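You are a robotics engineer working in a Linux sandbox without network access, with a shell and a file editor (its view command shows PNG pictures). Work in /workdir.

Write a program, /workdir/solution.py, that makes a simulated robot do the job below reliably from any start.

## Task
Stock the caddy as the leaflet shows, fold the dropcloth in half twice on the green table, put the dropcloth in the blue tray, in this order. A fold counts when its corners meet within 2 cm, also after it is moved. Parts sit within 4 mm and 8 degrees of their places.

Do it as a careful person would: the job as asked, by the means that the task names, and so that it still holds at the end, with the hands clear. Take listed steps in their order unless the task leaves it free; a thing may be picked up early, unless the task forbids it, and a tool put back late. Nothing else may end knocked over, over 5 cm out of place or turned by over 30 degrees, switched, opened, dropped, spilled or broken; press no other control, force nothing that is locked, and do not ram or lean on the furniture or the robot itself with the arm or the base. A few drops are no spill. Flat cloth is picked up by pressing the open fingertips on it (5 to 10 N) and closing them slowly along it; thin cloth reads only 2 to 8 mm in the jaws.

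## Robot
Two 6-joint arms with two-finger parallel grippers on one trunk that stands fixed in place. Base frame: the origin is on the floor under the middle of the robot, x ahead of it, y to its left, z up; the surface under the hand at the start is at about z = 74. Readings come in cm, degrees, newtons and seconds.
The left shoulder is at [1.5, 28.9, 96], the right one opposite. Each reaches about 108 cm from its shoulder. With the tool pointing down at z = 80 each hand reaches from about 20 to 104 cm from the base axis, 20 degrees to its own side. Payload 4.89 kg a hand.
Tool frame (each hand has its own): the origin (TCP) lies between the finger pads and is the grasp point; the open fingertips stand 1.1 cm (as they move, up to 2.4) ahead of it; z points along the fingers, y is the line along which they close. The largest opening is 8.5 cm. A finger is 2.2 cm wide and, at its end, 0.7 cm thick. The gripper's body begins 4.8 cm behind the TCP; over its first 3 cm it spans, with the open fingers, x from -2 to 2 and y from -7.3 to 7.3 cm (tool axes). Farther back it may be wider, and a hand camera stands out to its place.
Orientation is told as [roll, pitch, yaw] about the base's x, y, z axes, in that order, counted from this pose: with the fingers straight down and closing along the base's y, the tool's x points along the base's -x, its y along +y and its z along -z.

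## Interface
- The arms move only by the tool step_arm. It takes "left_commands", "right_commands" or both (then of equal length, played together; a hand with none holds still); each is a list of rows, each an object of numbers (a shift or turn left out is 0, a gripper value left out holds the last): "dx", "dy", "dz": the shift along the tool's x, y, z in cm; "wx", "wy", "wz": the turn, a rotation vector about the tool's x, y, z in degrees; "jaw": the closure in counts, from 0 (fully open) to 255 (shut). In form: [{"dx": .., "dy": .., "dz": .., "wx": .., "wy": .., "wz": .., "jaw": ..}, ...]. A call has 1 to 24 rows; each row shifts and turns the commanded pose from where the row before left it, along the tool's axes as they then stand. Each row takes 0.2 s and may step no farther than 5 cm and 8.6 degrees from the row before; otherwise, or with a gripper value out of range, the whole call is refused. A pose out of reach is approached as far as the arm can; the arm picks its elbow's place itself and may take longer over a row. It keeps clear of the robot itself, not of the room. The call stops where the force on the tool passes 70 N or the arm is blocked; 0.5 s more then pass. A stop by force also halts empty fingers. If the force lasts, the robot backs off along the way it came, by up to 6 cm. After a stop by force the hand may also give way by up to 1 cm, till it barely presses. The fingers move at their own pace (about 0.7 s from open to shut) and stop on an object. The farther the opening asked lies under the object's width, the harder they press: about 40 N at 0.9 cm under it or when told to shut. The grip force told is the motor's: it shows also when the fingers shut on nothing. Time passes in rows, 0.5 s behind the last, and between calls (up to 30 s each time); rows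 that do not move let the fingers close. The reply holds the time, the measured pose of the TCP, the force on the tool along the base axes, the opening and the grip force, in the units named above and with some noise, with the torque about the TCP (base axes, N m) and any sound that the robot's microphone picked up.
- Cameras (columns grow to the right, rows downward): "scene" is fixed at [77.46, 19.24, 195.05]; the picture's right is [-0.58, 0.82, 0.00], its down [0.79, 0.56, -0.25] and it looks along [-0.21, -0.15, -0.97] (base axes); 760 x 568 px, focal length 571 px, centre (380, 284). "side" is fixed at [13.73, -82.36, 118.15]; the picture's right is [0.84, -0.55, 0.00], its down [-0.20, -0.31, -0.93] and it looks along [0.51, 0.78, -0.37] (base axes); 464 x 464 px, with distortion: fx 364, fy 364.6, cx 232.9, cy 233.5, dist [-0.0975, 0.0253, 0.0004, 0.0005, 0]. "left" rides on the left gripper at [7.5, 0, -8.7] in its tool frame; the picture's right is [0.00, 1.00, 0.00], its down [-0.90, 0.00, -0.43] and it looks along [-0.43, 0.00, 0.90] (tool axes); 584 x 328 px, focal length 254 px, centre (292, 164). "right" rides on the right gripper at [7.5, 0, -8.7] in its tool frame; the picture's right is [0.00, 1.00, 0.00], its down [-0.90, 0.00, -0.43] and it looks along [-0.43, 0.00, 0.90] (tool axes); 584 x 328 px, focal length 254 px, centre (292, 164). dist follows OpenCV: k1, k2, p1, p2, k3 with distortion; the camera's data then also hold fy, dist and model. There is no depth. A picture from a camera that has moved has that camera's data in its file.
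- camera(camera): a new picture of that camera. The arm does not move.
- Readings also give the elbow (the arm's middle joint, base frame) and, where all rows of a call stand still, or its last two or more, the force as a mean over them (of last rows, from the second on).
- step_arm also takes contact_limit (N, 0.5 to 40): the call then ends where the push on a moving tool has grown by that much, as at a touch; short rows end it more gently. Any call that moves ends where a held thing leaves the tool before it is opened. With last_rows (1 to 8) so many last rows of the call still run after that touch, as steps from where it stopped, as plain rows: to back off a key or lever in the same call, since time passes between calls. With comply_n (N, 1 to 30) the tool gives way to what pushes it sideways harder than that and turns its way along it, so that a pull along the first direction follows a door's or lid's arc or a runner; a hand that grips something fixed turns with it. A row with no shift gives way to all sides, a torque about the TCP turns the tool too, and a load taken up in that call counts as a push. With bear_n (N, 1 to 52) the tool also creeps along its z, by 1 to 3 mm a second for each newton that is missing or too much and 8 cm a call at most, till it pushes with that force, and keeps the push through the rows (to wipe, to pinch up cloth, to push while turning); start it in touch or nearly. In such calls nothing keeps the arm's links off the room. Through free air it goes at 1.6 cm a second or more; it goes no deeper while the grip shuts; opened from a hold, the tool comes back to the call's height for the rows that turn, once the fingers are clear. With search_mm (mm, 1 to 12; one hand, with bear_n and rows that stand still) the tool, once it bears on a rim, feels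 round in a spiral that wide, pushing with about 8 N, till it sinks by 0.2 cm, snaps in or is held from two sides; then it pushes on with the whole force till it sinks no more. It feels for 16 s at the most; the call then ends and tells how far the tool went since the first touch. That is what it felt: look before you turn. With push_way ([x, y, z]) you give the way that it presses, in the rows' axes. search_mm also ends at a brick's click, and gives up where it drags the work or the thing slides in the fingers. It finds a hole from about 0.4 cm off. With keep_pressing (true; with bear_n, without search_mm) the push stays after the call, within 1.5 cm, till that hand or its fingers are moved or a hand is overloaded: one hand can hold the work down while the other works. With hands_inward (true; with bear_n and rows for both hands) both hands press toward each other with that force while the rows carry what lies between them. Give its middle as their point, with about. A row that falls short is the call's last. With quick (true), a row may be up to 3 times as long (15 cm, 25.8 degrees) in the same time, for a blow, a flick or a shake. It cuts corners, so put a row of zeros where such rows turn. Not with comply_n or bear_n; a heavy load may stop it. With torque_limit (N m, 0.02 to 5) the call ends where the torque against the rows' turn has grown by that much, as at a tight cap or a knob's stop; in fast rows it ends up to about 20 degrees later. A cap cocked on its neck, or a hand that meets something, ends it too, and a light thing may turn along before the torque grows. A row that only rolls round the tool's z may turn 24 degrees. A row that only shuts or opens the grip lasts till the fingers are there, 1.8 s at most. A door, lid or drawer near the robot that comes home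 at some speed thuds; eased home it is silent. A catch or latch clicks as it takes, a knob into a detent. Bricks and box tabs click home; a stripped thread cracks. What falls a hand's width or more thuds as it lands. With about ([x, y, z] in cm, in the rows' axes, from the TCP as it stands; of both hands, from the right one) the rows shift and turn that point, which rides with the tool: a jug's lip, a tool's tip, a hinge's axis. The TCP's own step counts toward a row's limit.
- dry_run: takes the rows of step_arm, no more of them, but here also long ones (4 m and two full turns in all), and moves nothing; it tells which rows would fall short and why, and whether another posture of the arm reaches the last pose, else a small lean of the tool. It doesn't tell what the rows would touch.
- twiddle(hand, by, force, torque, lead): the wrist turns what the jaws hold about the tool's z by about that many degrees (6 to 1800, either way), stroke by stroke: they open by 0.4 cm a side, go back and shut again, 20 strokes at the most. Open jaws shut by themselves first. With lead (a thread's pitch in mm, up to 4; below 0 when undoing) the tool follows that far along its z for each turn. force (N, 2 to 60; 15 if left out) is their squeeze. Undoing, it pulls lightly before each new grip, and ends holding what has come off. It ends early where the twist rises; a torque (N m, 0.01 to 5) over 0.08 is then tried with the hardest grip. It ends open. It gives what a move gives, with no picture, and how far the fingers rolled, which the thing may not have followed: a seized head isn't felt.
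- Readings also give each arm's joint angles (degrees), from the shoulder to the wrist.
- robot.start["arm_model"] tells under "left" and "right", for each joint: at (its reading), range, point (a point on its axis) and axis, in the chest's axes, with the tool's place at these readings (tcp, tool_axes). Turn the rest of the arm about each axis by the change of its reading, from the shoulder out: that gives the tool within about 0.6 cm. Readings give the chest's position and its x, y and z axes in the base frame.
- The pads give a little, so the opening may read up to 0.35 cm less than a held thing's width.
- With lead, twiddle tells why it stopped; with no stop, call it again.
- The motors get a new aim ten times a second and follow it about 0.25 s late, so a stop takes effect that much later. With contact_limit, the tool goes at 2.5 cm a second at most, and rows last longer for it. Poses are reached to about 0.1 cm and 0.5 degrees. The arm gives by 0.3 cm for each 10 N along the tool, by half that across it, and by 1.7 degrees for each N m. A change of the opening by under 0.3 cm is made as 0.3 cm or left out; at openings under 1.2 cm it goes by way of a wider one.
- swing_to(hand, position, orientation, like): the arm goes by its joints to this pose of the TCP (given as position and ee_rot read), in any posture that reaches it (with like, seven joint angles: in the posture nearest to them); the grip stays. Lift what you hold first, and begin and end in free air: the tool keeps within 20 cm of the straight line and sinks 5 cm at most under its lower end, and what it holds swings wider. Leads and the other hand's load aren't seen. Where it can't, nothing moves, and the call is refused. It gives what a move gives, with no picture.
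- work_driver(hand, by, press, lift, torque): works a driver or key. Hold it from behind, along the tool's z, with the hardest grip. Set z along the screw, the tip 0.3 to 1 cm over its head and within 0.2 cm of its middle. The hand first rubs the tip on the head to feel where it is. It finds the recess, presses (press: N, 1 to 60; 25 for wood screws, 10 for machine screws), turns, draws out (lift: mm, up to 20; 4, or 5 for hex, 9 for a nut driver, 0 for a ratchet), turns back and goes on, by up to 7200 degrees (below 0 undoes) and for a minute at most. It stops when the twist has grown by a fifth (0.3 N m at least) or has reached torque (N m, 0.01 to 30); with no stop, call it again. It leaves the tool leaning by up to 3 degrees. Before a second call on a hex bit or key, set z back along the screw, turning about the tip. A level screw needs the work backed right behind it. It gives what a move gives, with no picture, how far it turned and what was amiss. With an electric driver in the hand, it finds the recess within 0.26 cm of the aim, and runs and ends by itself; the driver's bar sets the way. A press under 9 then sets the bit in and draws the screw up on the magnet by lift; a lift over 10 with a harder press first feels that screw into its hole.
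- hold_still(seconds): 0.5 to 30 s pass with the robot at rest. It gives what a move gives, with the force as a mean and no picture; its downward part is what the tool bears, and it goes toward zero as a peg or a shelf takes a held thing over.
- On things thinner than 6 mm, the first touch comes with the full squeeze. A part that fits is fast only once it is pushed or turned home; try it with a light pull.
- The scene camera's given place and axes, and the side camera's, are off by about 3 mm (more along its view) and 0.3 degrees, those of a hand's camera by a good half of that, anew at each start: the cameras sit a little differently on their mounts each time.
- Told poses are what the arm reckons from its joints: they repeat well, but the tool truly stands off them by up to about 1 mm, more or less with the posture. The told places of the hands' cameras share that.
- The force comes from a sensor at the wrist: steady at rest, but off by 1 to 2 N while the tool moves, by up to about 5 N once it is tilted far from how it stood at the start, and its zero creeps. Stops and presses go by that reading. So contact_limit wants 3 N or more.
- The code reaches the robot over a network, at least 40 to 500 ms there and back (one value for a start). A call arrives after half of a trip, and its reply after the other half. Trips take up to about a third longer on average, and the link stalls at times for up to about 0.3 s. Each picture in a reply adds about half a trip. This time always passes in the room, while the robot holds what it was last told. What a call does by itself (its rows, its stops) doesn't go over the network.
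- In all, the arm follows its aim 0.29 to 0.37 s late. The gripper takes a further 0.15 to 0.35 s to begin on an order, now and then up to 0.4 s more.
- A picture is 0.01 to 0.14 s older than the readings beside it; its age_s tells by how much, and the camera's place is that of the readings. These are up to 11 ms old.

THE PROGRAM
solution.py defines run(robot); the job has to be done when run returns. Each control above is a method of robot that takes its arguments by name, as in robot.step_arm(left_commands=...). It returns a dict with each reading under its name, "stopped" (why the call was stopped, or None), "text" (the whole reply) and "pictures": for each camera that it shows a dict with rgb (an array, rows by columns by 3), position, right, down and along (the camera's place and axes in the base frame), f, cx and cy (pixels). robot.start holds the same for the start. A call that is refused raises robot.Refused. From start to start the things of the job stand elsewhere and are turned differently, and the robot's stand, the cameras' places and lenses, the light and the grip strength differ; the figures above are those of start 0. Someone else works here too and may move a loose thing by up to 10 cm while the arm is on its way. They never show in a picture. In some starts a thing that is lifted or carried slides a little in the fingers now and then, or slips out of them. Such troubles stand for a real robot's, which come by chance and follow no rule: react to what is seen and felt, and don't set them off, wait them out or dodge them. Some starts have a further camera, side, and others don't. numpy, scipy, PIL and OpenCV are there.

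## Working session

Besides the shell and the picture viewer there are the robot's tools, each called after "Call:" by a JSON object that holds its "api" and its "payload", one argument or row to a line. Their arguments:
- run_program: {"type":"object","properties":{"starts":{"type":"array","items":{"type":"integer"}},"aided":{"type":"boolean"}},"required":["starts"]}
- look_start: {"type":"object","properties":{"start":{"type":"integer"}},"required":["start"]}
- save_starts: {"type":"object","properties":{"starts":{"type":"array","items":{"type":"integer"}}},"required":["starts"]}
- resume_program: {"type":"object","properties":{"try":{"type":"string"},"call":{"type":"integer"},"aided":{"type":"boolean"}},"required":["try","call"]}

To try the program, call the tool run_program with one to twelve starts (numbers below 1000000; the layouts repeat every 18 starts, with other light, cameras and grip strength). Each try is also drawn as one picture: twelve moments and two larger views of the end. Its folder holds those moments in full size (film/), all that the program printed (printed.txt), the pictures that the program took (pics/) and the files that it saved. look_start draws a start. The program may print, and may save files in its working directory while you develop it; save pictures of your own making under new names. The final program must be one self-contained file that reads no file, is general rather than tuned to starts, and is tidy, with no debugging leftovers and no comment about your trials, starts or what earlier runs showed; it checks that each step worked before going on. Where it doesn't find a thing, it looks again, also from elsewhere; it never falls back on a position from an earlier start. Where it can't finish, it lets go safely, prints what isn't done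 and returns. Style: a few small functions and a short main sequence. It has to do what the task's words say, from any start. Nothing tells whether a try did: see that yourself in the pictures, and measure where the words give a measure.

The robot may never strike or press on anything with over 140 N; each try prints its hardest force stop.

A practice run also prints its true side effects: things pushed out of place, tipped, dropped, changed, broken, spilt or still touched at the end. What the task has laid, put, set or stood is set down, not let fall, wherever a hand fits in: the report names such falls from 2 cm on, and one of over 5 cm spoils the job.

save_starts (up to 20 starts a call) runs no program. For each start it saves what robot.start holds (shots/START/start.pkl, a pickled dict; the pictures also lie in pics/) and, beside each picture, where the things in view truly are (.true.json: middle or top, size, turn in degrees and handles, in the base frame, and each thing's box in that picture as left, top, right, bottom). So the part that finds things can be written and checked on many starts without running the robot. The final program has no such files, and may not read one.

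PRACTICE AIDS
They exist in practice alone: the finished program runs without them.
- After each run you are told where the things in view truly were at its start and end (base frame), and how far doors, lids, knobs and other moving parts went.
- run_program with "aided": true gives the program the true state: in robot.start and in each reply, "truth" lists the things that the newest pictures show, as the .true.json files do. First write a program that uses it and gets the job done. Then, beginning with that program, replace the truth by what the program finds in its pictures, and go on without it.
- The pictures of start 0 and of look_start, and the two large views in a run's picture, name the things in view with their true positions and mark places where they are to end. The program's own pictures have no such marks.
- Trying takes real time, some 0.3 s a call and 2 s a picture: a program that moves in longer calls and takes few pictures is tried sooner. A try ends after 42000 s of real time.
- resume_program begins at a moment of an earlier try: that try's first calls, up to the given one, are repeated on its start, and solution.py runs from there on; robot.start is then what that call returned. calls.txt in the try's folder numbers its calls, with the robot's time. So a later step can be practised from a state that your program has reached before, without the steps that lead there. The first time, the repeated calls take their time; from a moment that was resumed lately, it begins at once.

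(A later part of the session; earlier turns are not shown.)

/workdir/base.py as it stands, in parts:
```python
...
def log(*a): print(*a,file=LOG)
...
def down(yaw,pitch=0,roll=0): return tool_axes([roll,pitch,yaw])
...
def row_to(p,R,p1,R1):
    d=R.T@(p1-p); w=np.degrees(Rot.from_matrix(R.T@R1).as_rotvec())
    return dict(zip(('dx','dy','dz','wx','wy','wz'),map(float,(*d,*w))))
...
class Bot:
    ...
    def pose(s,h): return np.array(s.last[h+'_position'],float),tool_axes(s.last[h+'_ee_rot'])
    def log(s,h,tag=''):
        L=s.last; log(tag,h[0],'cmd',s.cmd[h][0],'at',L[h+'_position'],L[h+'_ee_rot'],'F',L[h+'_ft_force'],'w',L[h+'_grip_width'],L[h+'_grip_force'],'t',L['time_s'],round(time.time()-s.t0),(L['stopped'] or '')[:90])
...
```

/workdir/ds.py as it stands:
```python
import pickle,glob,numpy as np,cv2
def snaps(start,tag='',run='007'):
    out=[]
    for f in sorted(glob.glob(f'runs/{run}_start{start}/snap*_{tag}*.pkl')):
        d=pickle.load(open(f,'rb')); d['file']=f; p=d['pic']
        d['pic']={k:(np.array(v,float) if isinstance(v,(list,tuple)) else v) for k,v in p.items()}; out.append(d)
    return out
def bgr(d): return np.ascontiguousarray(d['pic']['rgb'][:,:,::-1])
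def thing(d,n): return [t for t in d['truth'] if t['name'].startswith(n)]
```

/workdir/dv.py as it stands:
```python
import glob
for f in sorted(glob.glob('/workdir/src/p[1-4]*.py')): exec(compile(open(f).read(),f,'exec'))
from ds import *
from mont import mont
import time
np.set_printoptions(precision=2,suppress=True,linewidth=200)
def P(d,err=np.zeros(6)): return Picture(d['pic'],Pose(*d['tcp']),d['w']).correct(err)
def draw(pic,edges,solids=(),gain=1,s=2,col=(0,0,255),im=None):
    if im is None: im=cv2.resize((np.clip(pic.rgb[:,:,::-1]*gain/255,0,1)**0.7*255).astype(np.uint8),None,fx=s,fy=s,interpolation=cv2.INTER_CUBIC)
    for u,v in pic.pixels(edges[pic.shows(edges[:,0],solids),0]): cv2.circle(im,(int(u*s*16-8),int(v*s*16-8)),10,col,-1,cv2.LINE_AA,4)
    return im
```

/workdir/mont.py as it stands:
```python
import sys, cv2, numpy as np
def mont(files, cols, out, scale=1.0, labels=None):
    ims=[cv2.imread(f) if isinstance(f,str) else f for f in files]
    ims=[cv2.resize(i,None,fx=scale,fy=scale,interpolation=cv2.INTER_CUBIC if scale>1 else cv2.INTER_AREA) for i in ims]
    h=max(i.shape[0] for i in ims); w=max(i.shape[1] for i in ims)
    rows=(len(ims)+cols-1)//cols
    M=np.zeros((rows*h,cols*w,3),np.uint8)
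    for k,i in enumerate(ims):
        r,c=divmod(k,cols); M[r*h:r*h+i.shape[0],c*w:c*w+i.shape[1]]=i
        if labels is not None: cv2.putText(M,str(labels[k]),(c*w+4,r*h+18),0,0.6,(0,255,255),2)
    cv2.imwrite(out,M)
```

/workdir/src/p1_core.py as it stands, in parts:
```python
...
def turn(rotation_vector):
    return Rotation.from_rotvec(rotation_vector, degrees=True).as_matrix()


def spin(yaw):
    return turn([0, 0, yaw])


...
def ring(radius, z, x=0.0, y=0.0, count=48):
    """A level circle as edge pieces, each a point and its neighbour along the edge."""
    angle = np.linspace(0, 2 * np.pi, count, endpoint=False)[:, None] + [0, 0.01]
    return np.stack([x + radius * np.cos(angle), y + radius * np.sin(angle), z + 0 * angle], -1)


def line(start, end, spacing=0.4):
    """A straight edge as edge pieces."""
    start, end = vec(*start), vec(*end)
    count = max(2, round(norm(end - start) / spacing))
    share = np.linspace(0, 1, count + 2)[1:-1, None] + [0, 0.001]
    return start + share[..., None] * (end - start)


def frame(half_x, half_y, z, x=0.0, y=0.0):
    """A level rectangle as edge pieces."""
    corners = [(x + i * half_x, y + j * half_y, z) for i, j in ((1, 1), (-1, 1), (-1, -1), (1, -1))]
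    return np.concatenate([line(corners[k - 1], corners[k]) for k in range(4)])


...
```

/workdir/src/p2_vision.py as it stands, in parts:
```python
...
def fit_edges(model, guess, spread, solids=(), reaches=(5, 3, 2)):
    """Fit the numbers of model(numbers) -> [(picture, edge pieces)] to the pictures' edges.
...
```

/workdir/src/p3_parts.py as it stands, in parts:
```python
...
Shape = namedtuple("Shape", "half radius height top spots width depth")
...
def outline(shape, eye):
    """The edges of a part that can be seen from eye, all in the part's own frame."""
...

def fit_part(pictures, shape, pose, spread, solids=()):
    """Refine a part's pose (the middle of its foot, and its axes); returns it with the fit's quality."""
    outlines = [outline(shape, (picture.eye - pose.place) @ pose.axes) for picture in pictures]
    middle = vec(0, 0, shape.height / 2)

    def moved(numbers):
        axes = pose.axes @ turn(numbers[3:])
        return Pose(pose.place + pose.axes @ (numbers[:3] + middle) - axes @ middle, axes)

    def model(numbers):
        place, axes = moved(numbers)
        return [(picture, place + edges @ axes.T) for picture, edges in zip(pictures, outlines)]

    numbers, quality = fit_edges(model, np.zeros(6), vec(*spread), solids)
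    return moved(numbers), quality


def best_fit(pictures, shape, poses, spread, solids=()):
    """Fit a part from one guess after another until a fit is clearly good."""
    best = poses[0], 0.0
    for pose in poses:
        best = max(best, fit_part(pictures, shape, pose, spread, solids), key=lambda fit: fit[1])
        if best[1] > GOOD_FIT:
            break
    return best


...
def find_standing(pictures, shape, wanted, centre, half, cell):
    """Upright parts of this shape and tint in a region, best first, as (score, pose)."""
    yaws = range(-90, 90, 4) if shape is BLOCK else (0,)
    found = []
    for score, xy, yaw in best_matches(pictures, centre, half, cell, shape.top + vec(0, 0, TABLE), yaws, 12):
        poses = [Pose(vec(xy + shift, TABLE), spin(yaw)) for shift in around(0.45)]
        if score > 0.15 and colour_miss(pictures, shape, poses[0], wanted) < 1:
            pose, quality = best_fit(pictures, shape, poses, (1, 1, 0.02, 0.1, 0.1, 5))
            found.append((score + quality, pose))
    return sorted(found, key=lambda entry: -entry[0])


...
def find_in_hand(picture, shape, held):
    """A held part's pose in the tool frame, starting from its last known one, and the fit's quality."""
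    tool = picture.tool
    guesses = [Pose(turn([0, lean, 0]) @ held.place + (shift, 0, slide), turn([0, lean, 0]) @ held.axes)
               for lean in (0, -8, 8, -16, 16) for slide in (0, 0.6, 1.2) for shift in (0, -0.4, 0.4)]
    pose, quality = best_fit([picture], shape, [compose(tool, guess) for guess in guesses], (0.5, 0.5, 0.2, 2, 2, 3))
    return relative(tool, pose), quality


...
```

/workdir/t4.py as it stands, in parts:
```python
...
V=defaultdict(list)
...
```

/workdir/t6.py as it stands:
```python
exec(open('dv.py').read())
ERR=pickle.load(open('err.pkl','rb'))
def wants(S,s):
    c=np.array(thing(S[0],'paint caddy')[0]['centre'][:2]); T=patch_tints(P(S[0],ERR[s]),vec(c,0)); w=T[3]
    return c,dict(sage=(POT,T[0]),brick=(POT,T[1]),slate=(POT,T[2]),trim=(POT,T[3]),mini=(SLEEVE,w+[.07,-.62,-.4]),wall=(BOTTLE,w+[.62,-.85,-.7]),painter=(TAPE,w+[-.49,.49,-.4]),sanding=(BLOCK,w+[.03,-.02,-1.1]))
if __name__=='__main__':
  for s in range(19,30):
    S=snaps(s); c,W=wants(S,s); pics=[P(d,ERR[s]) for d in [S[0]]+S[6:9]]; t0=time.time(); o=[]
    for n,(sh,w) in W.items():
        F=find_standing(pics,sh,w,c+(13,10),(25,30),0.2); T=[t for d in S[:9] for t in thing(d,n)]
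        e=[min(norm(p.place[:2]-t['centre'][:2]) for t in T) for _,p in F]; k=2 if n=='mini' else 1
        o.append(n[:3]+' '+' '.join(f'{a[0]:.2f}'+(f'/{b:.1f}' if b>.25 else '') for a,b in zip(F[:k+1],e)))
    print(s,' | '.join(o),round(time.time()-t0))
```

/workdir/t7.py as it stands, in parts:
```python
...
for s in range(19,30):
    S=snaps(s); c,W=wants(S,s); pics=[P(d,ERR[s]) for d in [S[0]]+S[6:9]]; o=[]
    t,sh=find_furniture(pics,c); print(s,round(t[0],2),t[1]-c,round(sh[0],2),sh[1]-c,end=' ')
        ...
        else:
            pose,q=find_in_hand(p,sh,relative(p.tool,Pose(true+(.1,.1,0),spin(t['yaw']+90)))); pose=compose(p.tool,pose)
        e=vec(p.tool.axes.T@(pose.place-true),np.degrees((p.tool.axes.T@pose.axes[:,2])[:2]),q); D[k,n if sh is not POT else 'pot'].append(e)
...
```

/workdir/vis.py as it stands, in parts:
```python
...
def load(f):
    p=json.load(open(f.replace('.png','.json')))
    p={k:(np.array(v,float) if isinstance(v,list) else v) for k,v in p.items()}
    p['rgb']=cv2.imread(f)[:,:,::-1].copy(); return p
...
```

```bash
cd /workdir
python3 - <<'E'
s=open('src/p3_parts.py').read()
a=s.index('POT = '); b=s.index('WELL_X')
s=s[:a]+'''POT = Shape((0, 0), 2.17, 5.8, np.concatenate([ring(1.81, 5.84), ring(2.19, 5.78)]), ring(1.2, 5.8), 4.48, 2.2)
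SLEEVE = Shape((0, 0), 1.745, 10, np.concatenate([ring(1.74, 10), ring(0.44, 9.83, count=12)]), ring(1.1, 10), 3.5, 3.6)
BOTTLE = Shape((0, 0), 1.78, 10, ring(1.055, 10), ring(0.6, 10), 3.5, 4.8)
TAPE = Shape((0, 0), 5.0, 3.6, np.concatenate([ring(5, 3.6, count=72), ring(3.8, 3.6)]), ring(4.45, 3.6), 1.24, 1.7)
BLOCK = Shape((4.62, 1.24), 0, 6.6, frame(4.62, 1.24, 6.56, 0), frame(3.5, 0.6, 6.6), 2.5, 3.0)

'''.replace('6.56, 0)','6.56)')+s[b:]
a=s.index('def fit_part('); b=s.index('def best_fit(')
s=s[:a]+'''def fit_part(pictures, shape, pose, spread, solids=()):
    """Refine a part's pose (the middle of its foot, and its axes); returns it with the fit's quality.

    The spread allows for shifts and turns along the tool's axes and for a squeeze between its fingers.
    """
    outlines = [outline(shape, (picture.eye - pose.place) @ pose.axes) for picture in pictures]
    tcp, (_, across, _) = pictures[0].tool.place, pictures[0].tool.axes.T
    axes = pictures[0].tool.axes if len(spread) > 6 else np.eye(3)
    pivot = tcp if len(spread) > 6 else pose.place

    def moved(numbers):
        rotation = turn(axes @ numbers[3:6])
        return Pose(pivot + axes @ numbers[:3] + rotation @ (pose.place - pivot), rotation @ pose.axes)

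    def model(numbers):
        trial = moved(numbers)
        shapes = [trial.place + edges @ trial.axes.T for edges in outlines]
        return [(picture, edges - numbers[6:].sum() * ((edges - tcp) @ across)[..., None] * across)
                for picture, edges in zip(pictures, shapes)]

    guess = vec(np.zeros(6), spread[6:])
    numbers, quality = fit_edges(model, guess, vec(*spread), solids, (7, 5, 3, 2))
    return moved(numbers), quality


'''+s[b:]
s=s.replace("for guess in guesses], (0.5, 0.5, 0.2, 2, 2, 3))","for guess in guesses], spread)")
s=s.replace("    pose, quality = best_fit([picture], shape, [compose","    spread = (0.2, 0.05, 0.1, 0.3, 1, 2 if shape is TAPE else 0.3, 0.06 if shape is TAPE else 1e-4)\n    pose, quality = best_fit([picture], shape, [compose")
s=s.replace("(1, 1, 0.02, 0.1, 0.1, 5)","(1, 1, 0.01, 0.03, 0.03, 5)")
open('src/p3_parts.py','w').write(s)
E
sed -i 's/pics=\[P(d,ERR\[s\]) for d in \[S\[0\]\]+S\[6:9\]\]; o=\[\]/pics=[P(d,ERR[s]) for d in S[:9]]; o=[]/; s/true+(.1,.1,0)/true+(.1,0,0)/; s/print(.BAD.,n,e,end/print("BAD",n,np.array(e),end/' t7.py; python3 t7.py
```

```text
19 0.61 [-13.4 -19.9] 0.75 [35.85  2.95] san 1.36 1.20/0.1 
   007_start19/snap013_held_sanding.pkl [-0.21  0.01  0.62  0.22 -0.29  0.74]
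   007_start19/snap035_hover_brick.pkl [ 0.75 -0.4   0.    0.1  -0.4   0.65]
20 0.72 [-13.4 -19.9] 0.53 [36.   2.8] BAD mini [] san 1.39 1.26/0.2 
   007_start20/snap013_held_sanding.pkl [-0.18  0.06  0.02 -0.18 -0.25  0.73]
21 0.57 [-13.4 -19.9] 0.64 [35.7   2.95] san 1.24 1.15/0.1 
22 0.69 [-13.4 -19.9] 0.56 [36.3  3.1] BAD mini [0.14] san 1.57 1.30/0.1 
23 0.67 [-13.4 -19.9] 0.6 [35.85  3.1 ] BAD brick [] san 1.45 1.25/0.1 
24 0.58 [-13.4 -19.9] 0.63 [35.7   2.95] BAD brick [] BAD trim [10.6   0.02 27.95] tri 1.72 1.54/0.0 san 1.36 1.20/0.0 
   007_start24/snap012_grip_sanding.pkl [-0.19  0.01  0.11  0.37  0.3   0.83]
   007_start24/snap013_held_sanding.pkl [-0.22  0.03  0.12  0.19 -0.05  0.84]
   007_start24/snap037_held_brick.pkl [ 0.21 -0.03 -0.15 -1.8  -0.11  0.8 ]
   007_start24/snap041_held_slate.pkl [ 0.38  0.01 -0.21 -2.15 -0.2   0.76]
25 0.62 [-13.4 -19.9] 0.56 [35.85  2.95] san 1.32 1.18/0.1 
   007_start25/snap013_held_sanding.pkl [-0.22  0.05  0.63 -0.09 -0.21  0.76]
   007_start25/snap041_held_slate.pkl [ 0.21  0.08 -0.04 -1.75 -0.4   0.81]
26 0.63 [-13.4 -19.9] 0.69 [35.7   2.95] BAD trim [] BAD mini [0.11] san 1.40 1.26/0.0 
27 0.61 [-13.4 -19.9] 0.74 [35.85  3.1 ] BAD mini [0.13] san 1.50 1.29/0.2 
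   007_start27/snap012_grip_sanding.pkl [-0.2   0.02  0.12  0.61 -0.24  0.82]
   007_start27/snap013_held_sanding.pkl [-0.21  0.04  0.12  0.53  0.01  0.79]
28 0.62 [-13.4  -19.65] 0.66 [35.7   3.05] BAD mini [0.09] san 1.56 1.38/0.1 
   007_start28/snap012_grip_sanding.pkl [-0.23 -0.06  0.12  0.89 -0.19  0.83]
   007_start28/snap013_held_sanding.pkl [-0.24 -0.02  0.11  1.15 -0.03  0.79]
29 0.55 [-13.4 -19.9] 0.68 [35.7  3.1] san 1.41 1.17/0.1 
   007_start29/snap041_held_slate.pkl [ 0.39 -0.06  0.05 -7.13  0.1   0.75]
('grip', 'mini') 20 [ 0.   -0.01  0.01  0.16  0.02  0.91] [0.04 0.04 0.03 0.18 0.23 0.04] 0.83
('grip', 'painter') 10 [-0.02  0.    0.01 -0.04 -0.12  0.93] [0.03 0.03 0.02 0.14 0.12 0.06] 0.81
('grip', 'pot') 40 [-0.02 -0.    0.04 -0.02  0.02  0.84] [0.03 0.05 0.03 0.23 0.16 0.08] 0.58
('grip', 'sanding') 11 [-0.1   0.02  0.1  -2.31 -0.09  0.84] [0.08 0.04 0.04 8.27 0.16 0.06] 0.75
('grip', 'wall') 10 [-0.04 -0.    0.04 -0.15 -0.01  0.77] [0.04 0.02 0.04 0.34 0.22 0.04] 0.66
('held', 'mini') 20 [-0.02  0.    0.06 -0.    0.    0.9 ] [0.05 0.03 0.03 0.33 0.18 0.04] 0.82
('held', 'painter') 10 [ 0.01  0.01  0.01 -0.18 -0.01  0.89] [0.05 0.04 0.03 0.2  0.15 0.06] 0.73
('held', 'pot') 39 [ 0.03  0.   -0.   -0.48 -0.03  0.86] [0.1  0.04 0.05 1.18 0.16 0.06] 0.72
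('held', 'sanding') 11 [-0.13  0.02  0.19 -2.26 -0.07  0.83] [0.1  0.03 0.21 8.27 0.13 0.09] 0.73
('held', 'wall') 10 [-0.06  0.02  0.06 -0.13 -0.02  0.81] [0.03 0.03 0.03 0.21 0.22 0.04] 0.73
('hover', 'mini') 20 [ 0.02 -0.01  0.    0.15  0.04  1.71] [0.05 0.04 0.   0.14 0.16 0.08] 1.57
('hover', 'painter') 10 [-0.01 -0.01  0.    0.02 -0.17  1.77] [0.03 0.05 0.   0.1  0.13 0.1 ] 1.53
('hover', 'pot') 41 [ 0.02 -0.02  0.    0.13 -0.03  1.76] [0.12 0.07 0.02 0.12 0.16 0.19] 0.65
('hover', 'sanding') 10 [-0.03  0.04  0.    0.17 -0.05  1.45] [0.03 0.04 0.   0.11 0.18 0.11] 1.28
('hover', 'wall') 10 [ 0.02 -0.02 -0.    0.04 -0.06  1.66] [0.05 0.03 0.   0.17 0.22 0.1 ] 1.48
```

```bash
cd /workdir && cat > t9.py <<'E'
exec(open('t4.py').read().split("if __name__=='__main__':\n  geo")[0])
B=[v for v in V['sanding'] if abs(v[0].tool.axes[2,2])>.99]
def near(p,q): return np.sign(((p.eye-q.place)@q.axes)[0])
def g2(name,f,g):
    W=[(p,q) for p,q in B if abs(((p.eye-q.place)@q.axes)[0])>5.5]
    n,qq=fit_edges(lambda g:[(p,q.place+(f(*g)*[near(p,q),1,1])@q.axes.T) for p,q in W],vec(*g),np.full(len(g),.3),reaches=(4,3,2)); print(name,len(W),np.round(n,3).tolist(),round(qq,2))
L=lambda a,b:(lambda t:(np.array(a)*(1-t)+np.array(b)*t))(np.linspace(.1,.9,10)[:,None,None]+np.array([0,.001])[:,None])
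g2('vert',lambda b:np.concatenate([L((4.6,s*b,0),(4.6,s*b,6.6)) for s in(-1,1)]),(1.22,))
g2('foot',lambda a:L((a,-1,0),(a,1,0)),(4.6,)); g2('near',lambda a:L((a,-1,6.6),(a,1,6.6)),(4.6,)); g2('far',lambda a:L((-a,-1,6.6),(-a,1,6.6)),(4.6,))
g2('side',lambda b:np.concatenate([L((-4,s*b,6.6),(4,s*b,6.6)) for s in(-1,1)]),(1.22,))
ims=[]
for s,n in((19,'hover_brick'),(29,'held_slate'),(19,'held_sanding'),(24,'held_slate')):
    d=snaps(s,n)[0]; p=P(d,ERR[s]); t=thing(d,n.split('_')[1])[0]; sh=BLOCK if 'sand' in n else POT; q=Pose(vec(t['centre'][:2],t['centre'][2]-sh.height/2),spin(t['yaw']+90))
    ims.append(draw(p,q.place+outline(sh,(p.eye-q.place)@q.axes)@q.axes.T,s=2,gain=1.3)[100:,384:784])
mont(ims,4,'v/a.png')
E
python3 t9.py
```

```text
vert 13 [1.154] 0.67
foot 13 [4.576] 0.69
near 13 [4.677] 0.73
far 13 [4.57] 0.52
side 13 [1.233] 0.71
```

View /workdir/v/a.png

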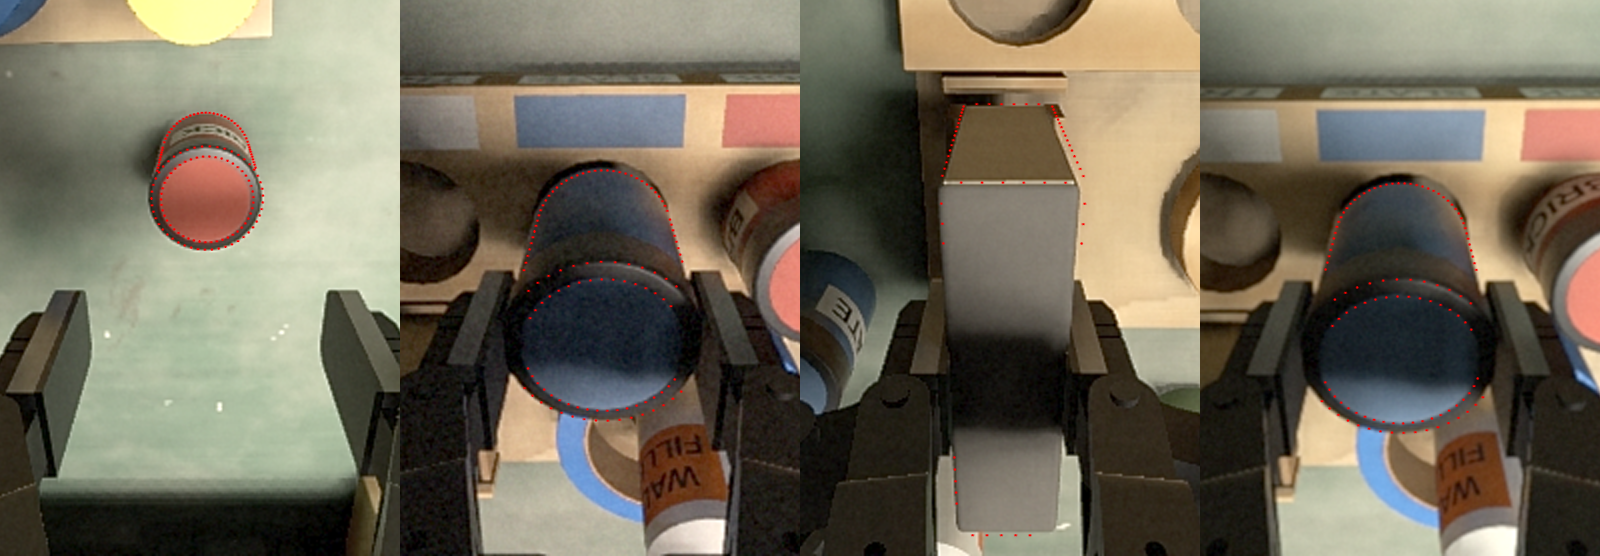

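```bash
cd /workdir && python3 - <<'E'
import json,glob,numpy as np,cv2,pickle
from mont import mont
ims=[];LAY={}
for s in range(18):
    T={}
    for f in glob.glob(f'shots/{s}/pics/*.true.json'):
        for t in json.load(open(f))['things']: T[t['name']+str(t.get('centre'))]=t
    T=list(T.values()); c=np.array([t for t in T if t['name']=='paint caddy'][0]['centre'][:2]); LAY[s]=T
    im=np.full((330,300,3),255,np.uint8); px=lambda x,y:(int((33-y)*5.3),int((42-x)*6))
    cv2.rectangle(im,px(-9.2,-13),px(9.2,13),(0,150,200)); cv2.rectangle(im,px(35.7,-19.4),px(45,25.4),(0,0,0)); cv2.line(im,px(-13,-20),px(45,-20),(0,150,0))
    for t in T:
        if 'foot_top_z' in t and t['name'] not in('leaflet','paint caddy'):
            x,y=np.array(t['centre'][:2])-c
            if 'block' in t['name']:
                a=np.radians(t['yaw']); q=np.array([(1.25,4.6),(-1.25,4.6),(-1.25,-4.6),(1.25,-4.6)])@np.array([[np.cos(a),np.sin(a)],[-np.sin(a),np.cos(a)]])+(x,y)
                cv2.fillPoly(im,[np.array([px(*p) for p in q])],(60,60,60)); print(s,'block',round(x,1),round(y,1),t['yaw'],'xmax',q[:,0].max().round(1),end=' | ')
            else: cv2.ellipse(im,px(x,y),(int(t['size'][0]/2*5.3),int(t['size'][0]/2*6)),0,0,360,{'pot':(0,0,255),'sleeve':(0,200,200),'roll':(255,0,0),'bottle':(0,128,255)}[t['name'].split()[-1]],2)
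    cv2.putText(im,str(s),(5,320),0,.6,(0,0,0)); ims.append(im)
pickle.dump(LAY,open('layouts.pkl','wb')); mont(ims,6,'v/a.png',0.8)
E
```

```text
0 block 25.6 -15.8 -82.0 xmax 30.3 | 1 block 29.3 -14.2 -59.0 xmax 33.9 | Traceback (most recent call last):
  File "<stdin>", line 8, in <module>
IndexError: list index out of range
```

View /workdir/v/a.png

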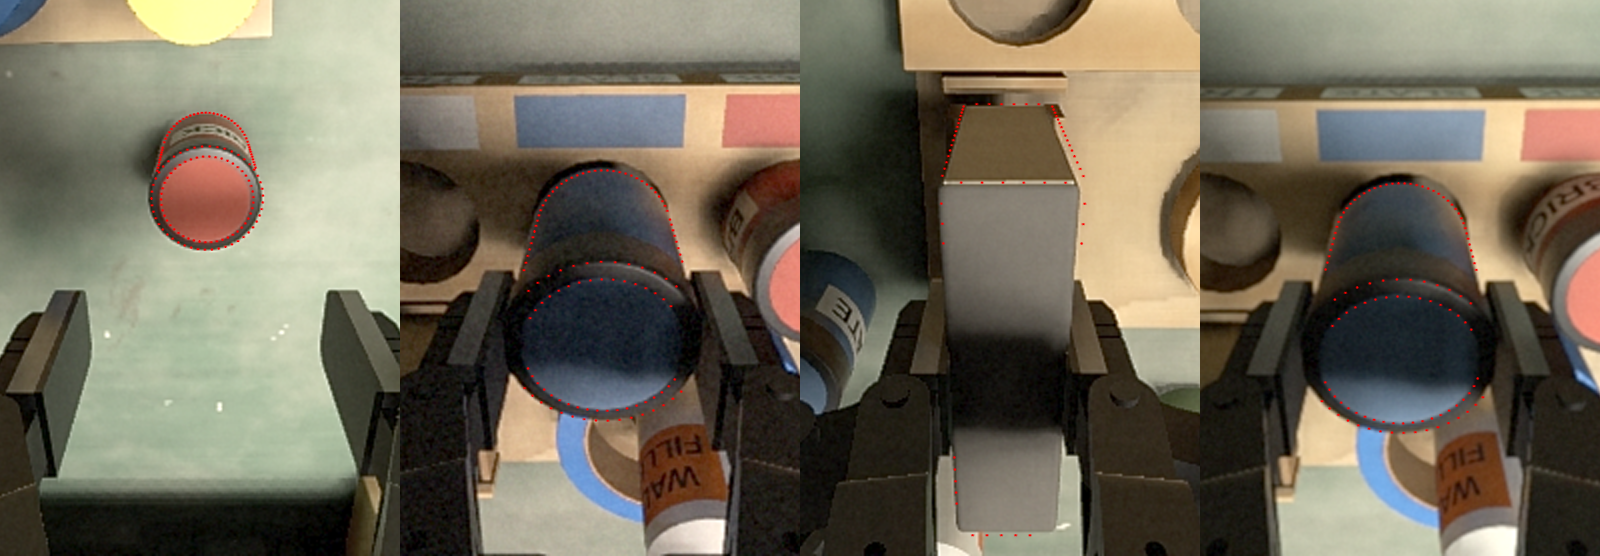

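```bash
cd /workdir && cat > lay2.py <<'E'
import json,glob,numpy as np,cv2,pickle
from mont import mont
ims=[];LAY={}
for s in range(18):
    T={}
    for f in glob.glob(f'shots/{s}/pics/*.true.json'):
        for t in json.load(open(f))['things']: T[t['name']+str(t.get('centre'))]=t
    for f in sorted(glob.glob(f'runs/007_start{s+18}/snap00*.pkl')):
        for t in pickle.load(open(f,'rb'))['truth']: T[t['name']+str(t.get('centre'))]=t
    T=list(T.values()); c=np.array([t for t in T if t['name']=='green table'][0]['top'][:2])-(21.5,43); LAY[s]=(c,T)
    im=np.full((330,300,3),255,np.uint8); px=lambda x,y:(int((33-y)*5.5),int((44-x)*5.5))
    cv2.rectangle(im,px(-9.2,-13),px(9.2,13),(0,150,200)); cv2.rectangle(im,px(35.7,-19.4),px(45,25.4),(0,0,0)); cv2.line(im,px(-13,-20),px(45,-20),(0,150,0))
    for t in T:
        if 'foot_top_z' in t and t['name'] not in('leaflet','paint caddy'):
            x,y=np.array(t['centre'][:2])-c
            if 'block' in t['name']:
                a=np.radians(t['yaw']); q=np.array([(1.25,4.6),(-1.25,4.6),(-1.25,-4.6),(1.25,-4.6)])@np.array([[np.cos(a),np.sin(a)],[-np.sin(a),np.cos(a)]])+(x,y)
                cv2.fillPoly(im,[np.array([px(*p) for p in q])],(60,60,60)); print(s,round(x,1),round(y,1),t['yaw'],'xmax',q[:,0].max().round(1),end=' | ')
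            else: cv2.circle(im,px(x,y),int(t['size'][0]/2*5.5),{'pot':(0,0,255),'sleeve':(0,200,200),'roll':(255,0,0),'bottle':(0,128,255)}[t['name'].split()[-1]],2)
    cv2.putText(im,str(s),(5,320),0,.6,(0,0,0)); ims.append(im)
pickle.dump(LAY,open('layouts.pkl','wb')); mont(ims,6,'v/a.png',0.75)
E
python3 lay2.py
```

```text
0 25.6 -15.8 -82.0 xmax 30.3 | 1 29.3 -14.2 -59.0 xmax 33.9 | 2 31.2 -15.6 66.0 xmax 35.9 | Traceback (most recent call last):
  File "/workdir/lay2.py", line 19, in <module>
    else: cv2.circle(im,px(x,y),int(t['size'][0]/2*5.5),{'pot':(0,0,255),'sleeve':(0,200,200),'roll':(255,0,0),'bottle':(0,128,255)}[t['name'].split()[-1]],2)
                                                        ~~~~~~~~~~~~~~~~~~~~~~~~~~~~~~~~~~~~~~~~~~~~~~~~~~~~~~~~~~~~~~~~~~~~~~~~~~~~^^^^^^^^^^^^^^^^^^^^^^^
KeyError: 'tray'
```

View /workdir/v/a.png

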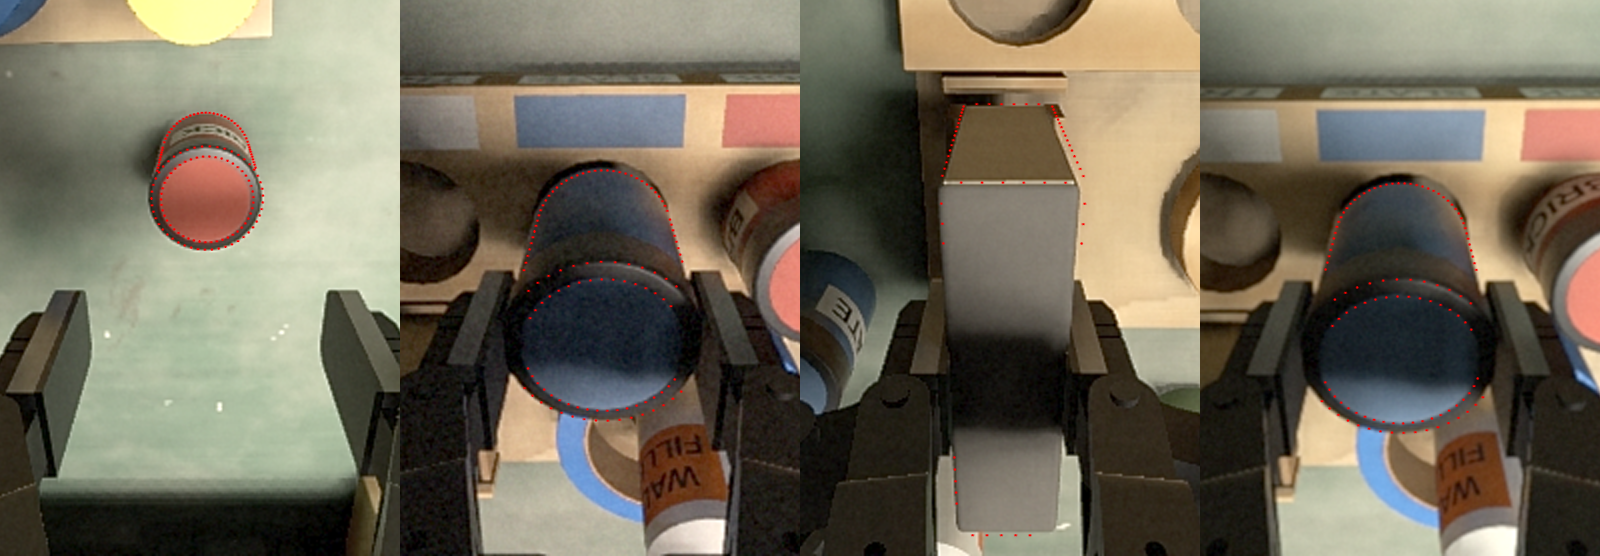

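```bash
cd /workdir && sed -i "s/not in('leaflet','paint caddy')/not in('leaflet','paint caddy','blue tray')/" lay2.py && python3 lay2.py
```

```text
0 25.6 -15.8 -82.0 xmax 30.3 | 1 29.3 -14.2 -59.0 xmax 33.9 | 2 31.2 -15.6 66.0 xmax 35.9 | 3 22.1 -12.8 67.0 xmax 26.8 | 4 33.5 -8.1 -26.0 xmax 36.6 | 5 24.4 -16.8 -92.0 xmax 29.0 | 6 23.9 -14.1 -83.0 xmax 28.6 | 7 30.8 -12.7 -129.0 xmax 35.2 | 8 29.0 -15.0 -96.0 xmax 33.7 | 9 31.3 -13.8 -87.0 xmax 36.0 | 9 31.3 -13.9 -87.0 xmax 36.0 | 10 24.7 -17.6 -99.0 xmax 29.4 | 11 20.8 -10.9 -35.0 xmax 24.5 | 12 30.2 -13.5 -102.0 xmax 35.0 | 13 23.5 -8.7 -10.0 xmax 25.5 | 14 32.3 -15.2 130.0 xmax 36.6 | 15 29.4 -11.4 93.0 xmax 34.1 | 16 30.5 -14.6 -96.0 xmax 35.2 | 17 24.0 -13.2 -106.0 xmax 28.8 | 
```

View /workdir/v/a.png

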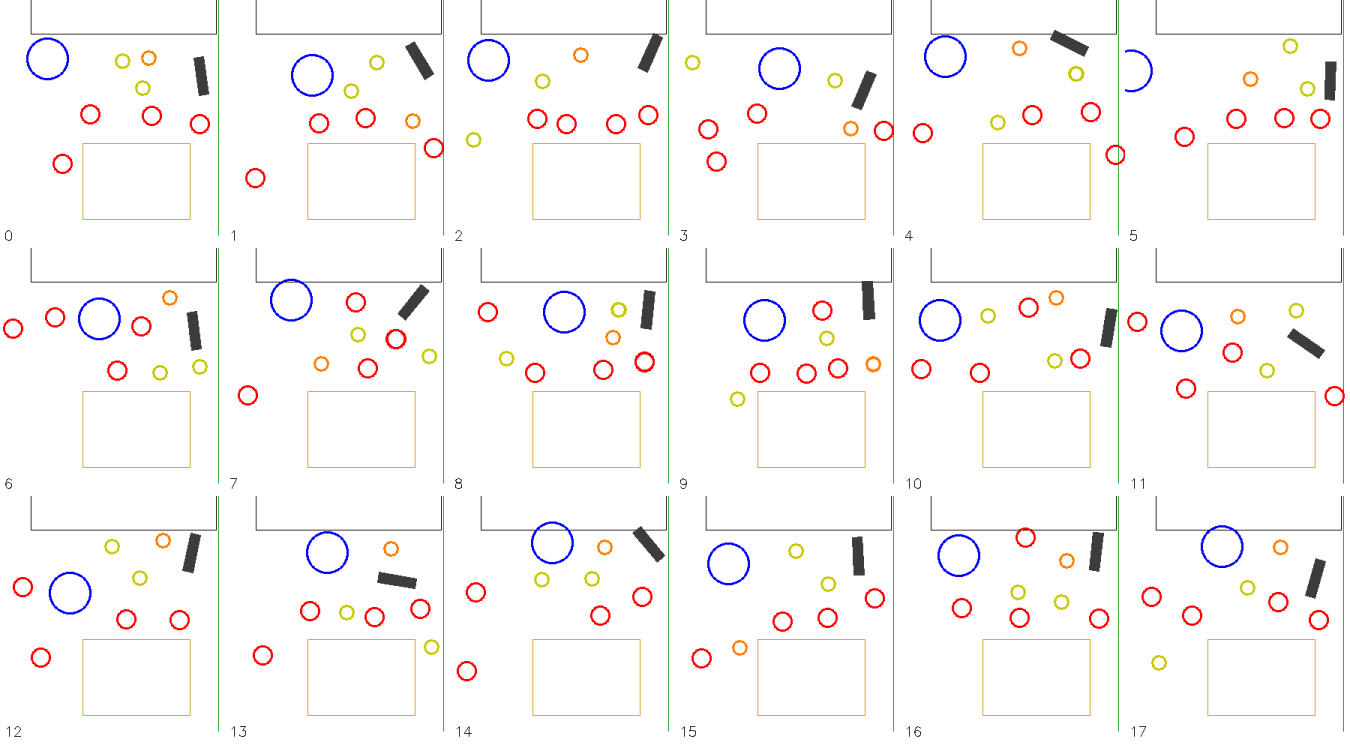

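```bash
cd /workdir && cat base.py > solution.py && cat >> solution.py <<'E'
def run(robot):
    b=Bot(robot); L,R='left','right'
    def dry(ways,tag):
        a={}
        for h,W in ways.items():
            P=[b.cmd[h]]+W; a[h+'_commands']=[row_to(*p,*q) for p,q in zip(P,P[1:])]
        t=time.time()
        try: r=robot.dry_run(**a); log(tag,{k:v for k,v in r.items() if k!='pictures'},round(time.time()-t,1))
        except robot.Refused as e: log(tag,'REFUSED',e)
    dry({R:[(V(60,-30,90),down(0))]},'ok')
    dry({R:[(V(60,-30,90),down(0)),(V(100,10,100),down(0)),(V(60,-30,90),down(0))]},'far')
    dry({R:[(V(60,-30,90),down(90)),(V(60,-30,90),down(179)),(V(60,-30,90),down(230))]},'roll')
    dry({R:[(V(55,11,100),down(0))]},'other arm')
    dry({R:[(V(39,-38,82),down(0,-30))]},'near base')
    for y in(-28,-10,10,30):
      for far,near in((L,R),(R,L)):
        for tilt in(0,25):
          Rn=down(0,-tilt); Rf=down(180 if 0 else 0,0)
          dry({far:[(V(62,y+(25 if far==L else -25),95),down(0)),(V(62,y,95),Rf),(V(62,y,77),Rf)],near:[(V(45,y+(25 if near==L else -25),95),down(0)),(V(45,y,95),Rn),(V(45,y,77),Rn)]},f'inline y{y} far={far} tilt{tilt}')
    for x in(30,45,60):
      for sep in(14,17):
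        dry({L:[(V(x,20,95),down(90)),(V(x,sep/2,80),down(90))],R:[(V(x,-20,95),down(-90)),(V(x,-sep/2,80),down(-90))]},f'side x{x} sep{sep}')
E
```

```text
(no output)
```

Call:
{"api": "run_program", "payload": {
  "starts": [0]
}}

```text
start 0: the program ran to its end; ended at 8 s after 27 calls; force stops 0; side effects: none; picture: runs/008_start0/film.png
truly, at the start (base frame, cm): sage sample pot middle [59.9, -31.9, 76.9], turned -70.0 degrees; brick sample pot middle [48.3, -10.2, 76.9], turned 37.0 degrees; slate sample pot middle [57.9, -43.5, 76.9], turned -97.0 degrees; trim sample pot middle [60.3, -16.9, 76.9], turned -137.0 degrees; mini roller sleeve middle [73.2, -24.8, 79.0], turned -162.0 degrees; mini roller sleeve middle [66.7, -29.7, 79.0], turned 116.0 degrees; painter tape roll middle [73.8, -6.6, 75.8], turned 66.0 degrees; wall filler bottle middle [74.0, -31.1, 79.0], turned -97.0 degrees; sanding block middle [69.6, -43.8, 77.3], turned -82.0 degrees; dropcloth middle [63.3, 17.6, 76.4], its own corners [[59.6, 22.4, 74.1], [62.1, 4.3, 76.0], [65.2, 19.8, 81.4], [68.7, 32.1, 74.1]], 18% lying open; green table top [65.5, 15.0, 74.0], turned -90.0 degrees; blue tray top [59.7, 51.0, 74.4], turned -72.0 degrees; paint caddy middle [44.0, -28.0, 77.0], turned -90.0 degrees; leaflet middle [90.2, -25.0, 97.3], turned -90.0 degrees
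truly, at the end (base frame, cm): sage sample pot middle [59.9, -31.9, 76.9], turned -70.0 degrees; brick sample pot middle [48.3, -10.2, 76.9], turned 37.0 degrees; slate sample pot middle [57.9, -43.5, 76.9], turned -97.0 degrees; trim sample pot middle [60.3, -16.9, 76.9], turned -137.0 degrees; mini roller sleeve middle [73.2, -24.8, 79.0], turned -162.0 degrees; mini roller sleeve middle [66.7, -29.7, 79.0], turned 116.0 degrees; painter tape roll middle [73.8, -6.6, 75.8], turned 66.0 degrees; wall filler bottle middle [74.0, -31.1, 79.0], turned -97.0 degrees; sanding block middle [69.6, -43.8, 77.3], turned -82.0 degrees; dropcloth middle [63.3, 17.6, 76.4], its own corners [[59.6, 22.4, 74.1], [62.1, 4.3, 76.0], [65.2, 19.8, 81.4], [68.7, 32.1, 74.1]], 18% lying open; green table top [65.5, 15.0, 74.0], turned -90.0 degrees; blue tray top [59.7, 51.0, 74.4], turned -72.0 degrees; paint caddy middle [44.0, -28.0, 77.0], turned -90.0 degrees; leaflet middle [90.2, -25.0, 97.3], turned -90.0 degrees
```

```bash
cd /workdir && d=$(ls -d runs/*_start0 | tail -1); head -5 $d/log.txt | cut -c1-900; tail -n +6 $d/log.txt | cut -c1-260
```

```text
ok {'stopped': None, 'text': 'every row is in reach', 'every row is in reach': ''} 0.6
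far {'stopped': None, 'text': 'right hand would fall short: row 2, 3 (row 2: joint 3 at its end (1 is at the shoulder); short by 19.7 cm and 0.0 degrees; another posture of the arm reaches the last pose)', 'right hand would fall short': 'row 2, 3 (row 2: joint 3 at its end (1 is at the shoulder); short by 19.7 cm and 0.0 degrees; another posture of the arm reaches the last pose)'} 0.9
roll {'stopped': None, 'text': 'right hand would fall short: row 2, 3 (row 2: joint 6 at its end (1 is at the shoulder); short by 0.1 cm and 5.0 degrees; another posture of the arm reaches the last pose)', 'right hand would fall short': 'row 2, 3 (row 2: joint 6 at its end (1 is at the shoulder); short by 0.1 cm and 5.0 degrees; another posture of the arm reaches the last pose)'} 0.7
other arm {'stopped': None, 'text': 'right hand would fall short: row 1 (row 1: the arm would meet the other arm; short by 8.2 cm and 0.0 degrees; no clear posture reaches the last pose from here; it does with the tool turned by [21.0, 21.0, 0.0] degrees about the base axes)', 'right hand would fall short': 'row 1 (row 1: the arm would meet the other arm; short by 8.2 cm and 0.0 degrees; no clear posture reaches the last pose from here; it does with the tool turned by [21.0, 21.0, 0.0] degrees about the base axes)'} 0.8
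near base {'stopped': None, 'text': "right hand would fall short: row 1 (row 1: the arm would meet the robot's body; short by 4.8 cm and 5.0 degrees; another posture of the arm reaches the last pose)", 'right hand would fall short': "row 1 (row 1: the arm would meet the robot's body; short by 4.8 cm and 5.0 degrees; another posture of the arm reaches the last pose)"} 0.8
inline y-28 far=left tilt0 {'stopped': None, 'text': 'every row is in reach', 'every row is in reach': ''} 0.8
inline y-28 far=left tilt25 {'stopped': None, 'text': 'every row is in reach', 'every row is in reach': ''} 0.8
inline y-28 far=right tilt0 {'stopped': None, 'text': 'left hand would fall short: row 2 (row 2: the arm would meet the other arm; short by 3.1 cm and 0.0 degrees; another posture of the arm reaches the last pose)\nright hand would fall short: row 2 (row 2: th
inline y-28 far=right tilt25 {'stopped': None, 'text': 'every row is in reach', 'every row is in reach': ''} 0.8
inline y-10 far=left tilt0 {'stopped': None, 'text': 'every row is in reach', 'every row is in reach': ''} 0.7
inline y-10 far=left tilt25 {'stopped': None, 'text': 'every row is in reach', 'every row is in reach': ''} 0.7
inline y-10 far=right tilt0 {'stopped': None, 'text': 'left hand would fall short: row 2, 3 (row 2: the arm would meet the other arm; short by 1.9 cm and 0.0 degrees; another posture of the arm reaches the last pose)\nright hand would fall short: row 2, 3 (row
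inline y-10 far=right tilt25 {'stopped': None, 'text': 'every row is in reach', 'every row is in reach': ''} 0.8
inline y10 far=left tilt0 {'stopped': None, 'text': 'left hand would fall short: row 2, 3 (row 2: the arm would meet the other arm; short by 1.1 cm and 0.0 degrees; another posture of the arm reaches the last pose)\nright hand would fall short: row 2, 3 (row 2
inline y10 far=left tilt25 {'stopped': None, 'text': 'every row is in reach', 'every row is in reach': ''} 0.6
inline y10 far=right tilt0 {'stopped': None, 'text': 'every row is in reach', 'every row is in reach': ''} 0.7
inline y10 far=right tilt25 {'stopped': None, 'text': 'every row is in reach', 'every row is in reach': ''} 0.7
inline y30 far=left tilt0 {'stopped': None, 'text': 'left hand would fall short: row 2, 3 (row 2: the arm would meet the other arm; short by 4.2 cm and 0.0 degrees; another posture of the arm reaches the last pose)\nright hand would fall short: row 2, 3 (row 2
inline y30 far=left tilt25 {'stopped': None, 'text': 'every row is in reach', 'every row is in reach': ''} 0.7
inline y30 far=right tilt0 {'stopped': None, 'text': 'right hand would fall short: row 2, 3 (row 2: joint 3 at its end (1 is at the shoulder); short by 2.1 cm and 0.0 degrees; no clear posture reaches the last pose from here)', 'right hand would fall short': '
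inline y30 far=right tilt25 {'stopped': None, 'text': 'right hand would fall short: row 2, 3 (row 2: joint 3 at its end (1 is at the shoulder); short by 2.1 cm and 0.0 degrees; no clear posture reaches the last pose from here)', 'right hand would fall short': 
side x30 sep14 {'stopped': None, 'text': 'every row is in reach', 'every row is in reach': ''} 0.6
side x30 sep17 {'stopped': None, 'text': 'every row is in reach', 'every row is in reach': ''} 0.7
side x45 sep14 {'stopped': None, 'text': 'every row is in reach', 'every row is in reach': ''} 0.7
side x45 sep17 {'stopped': None, 'text': 'every row is in reach', 'every row is in reach': ''} 0.9
side x60 sep14 {'stopped': None, 'text': 'every row is in reach', 'every row is in reach': ''} 0.7
side x60 sep17 {'stopped': None, 'text': 'every row is in reach', 'every row is in reach': ''} 0.7
```

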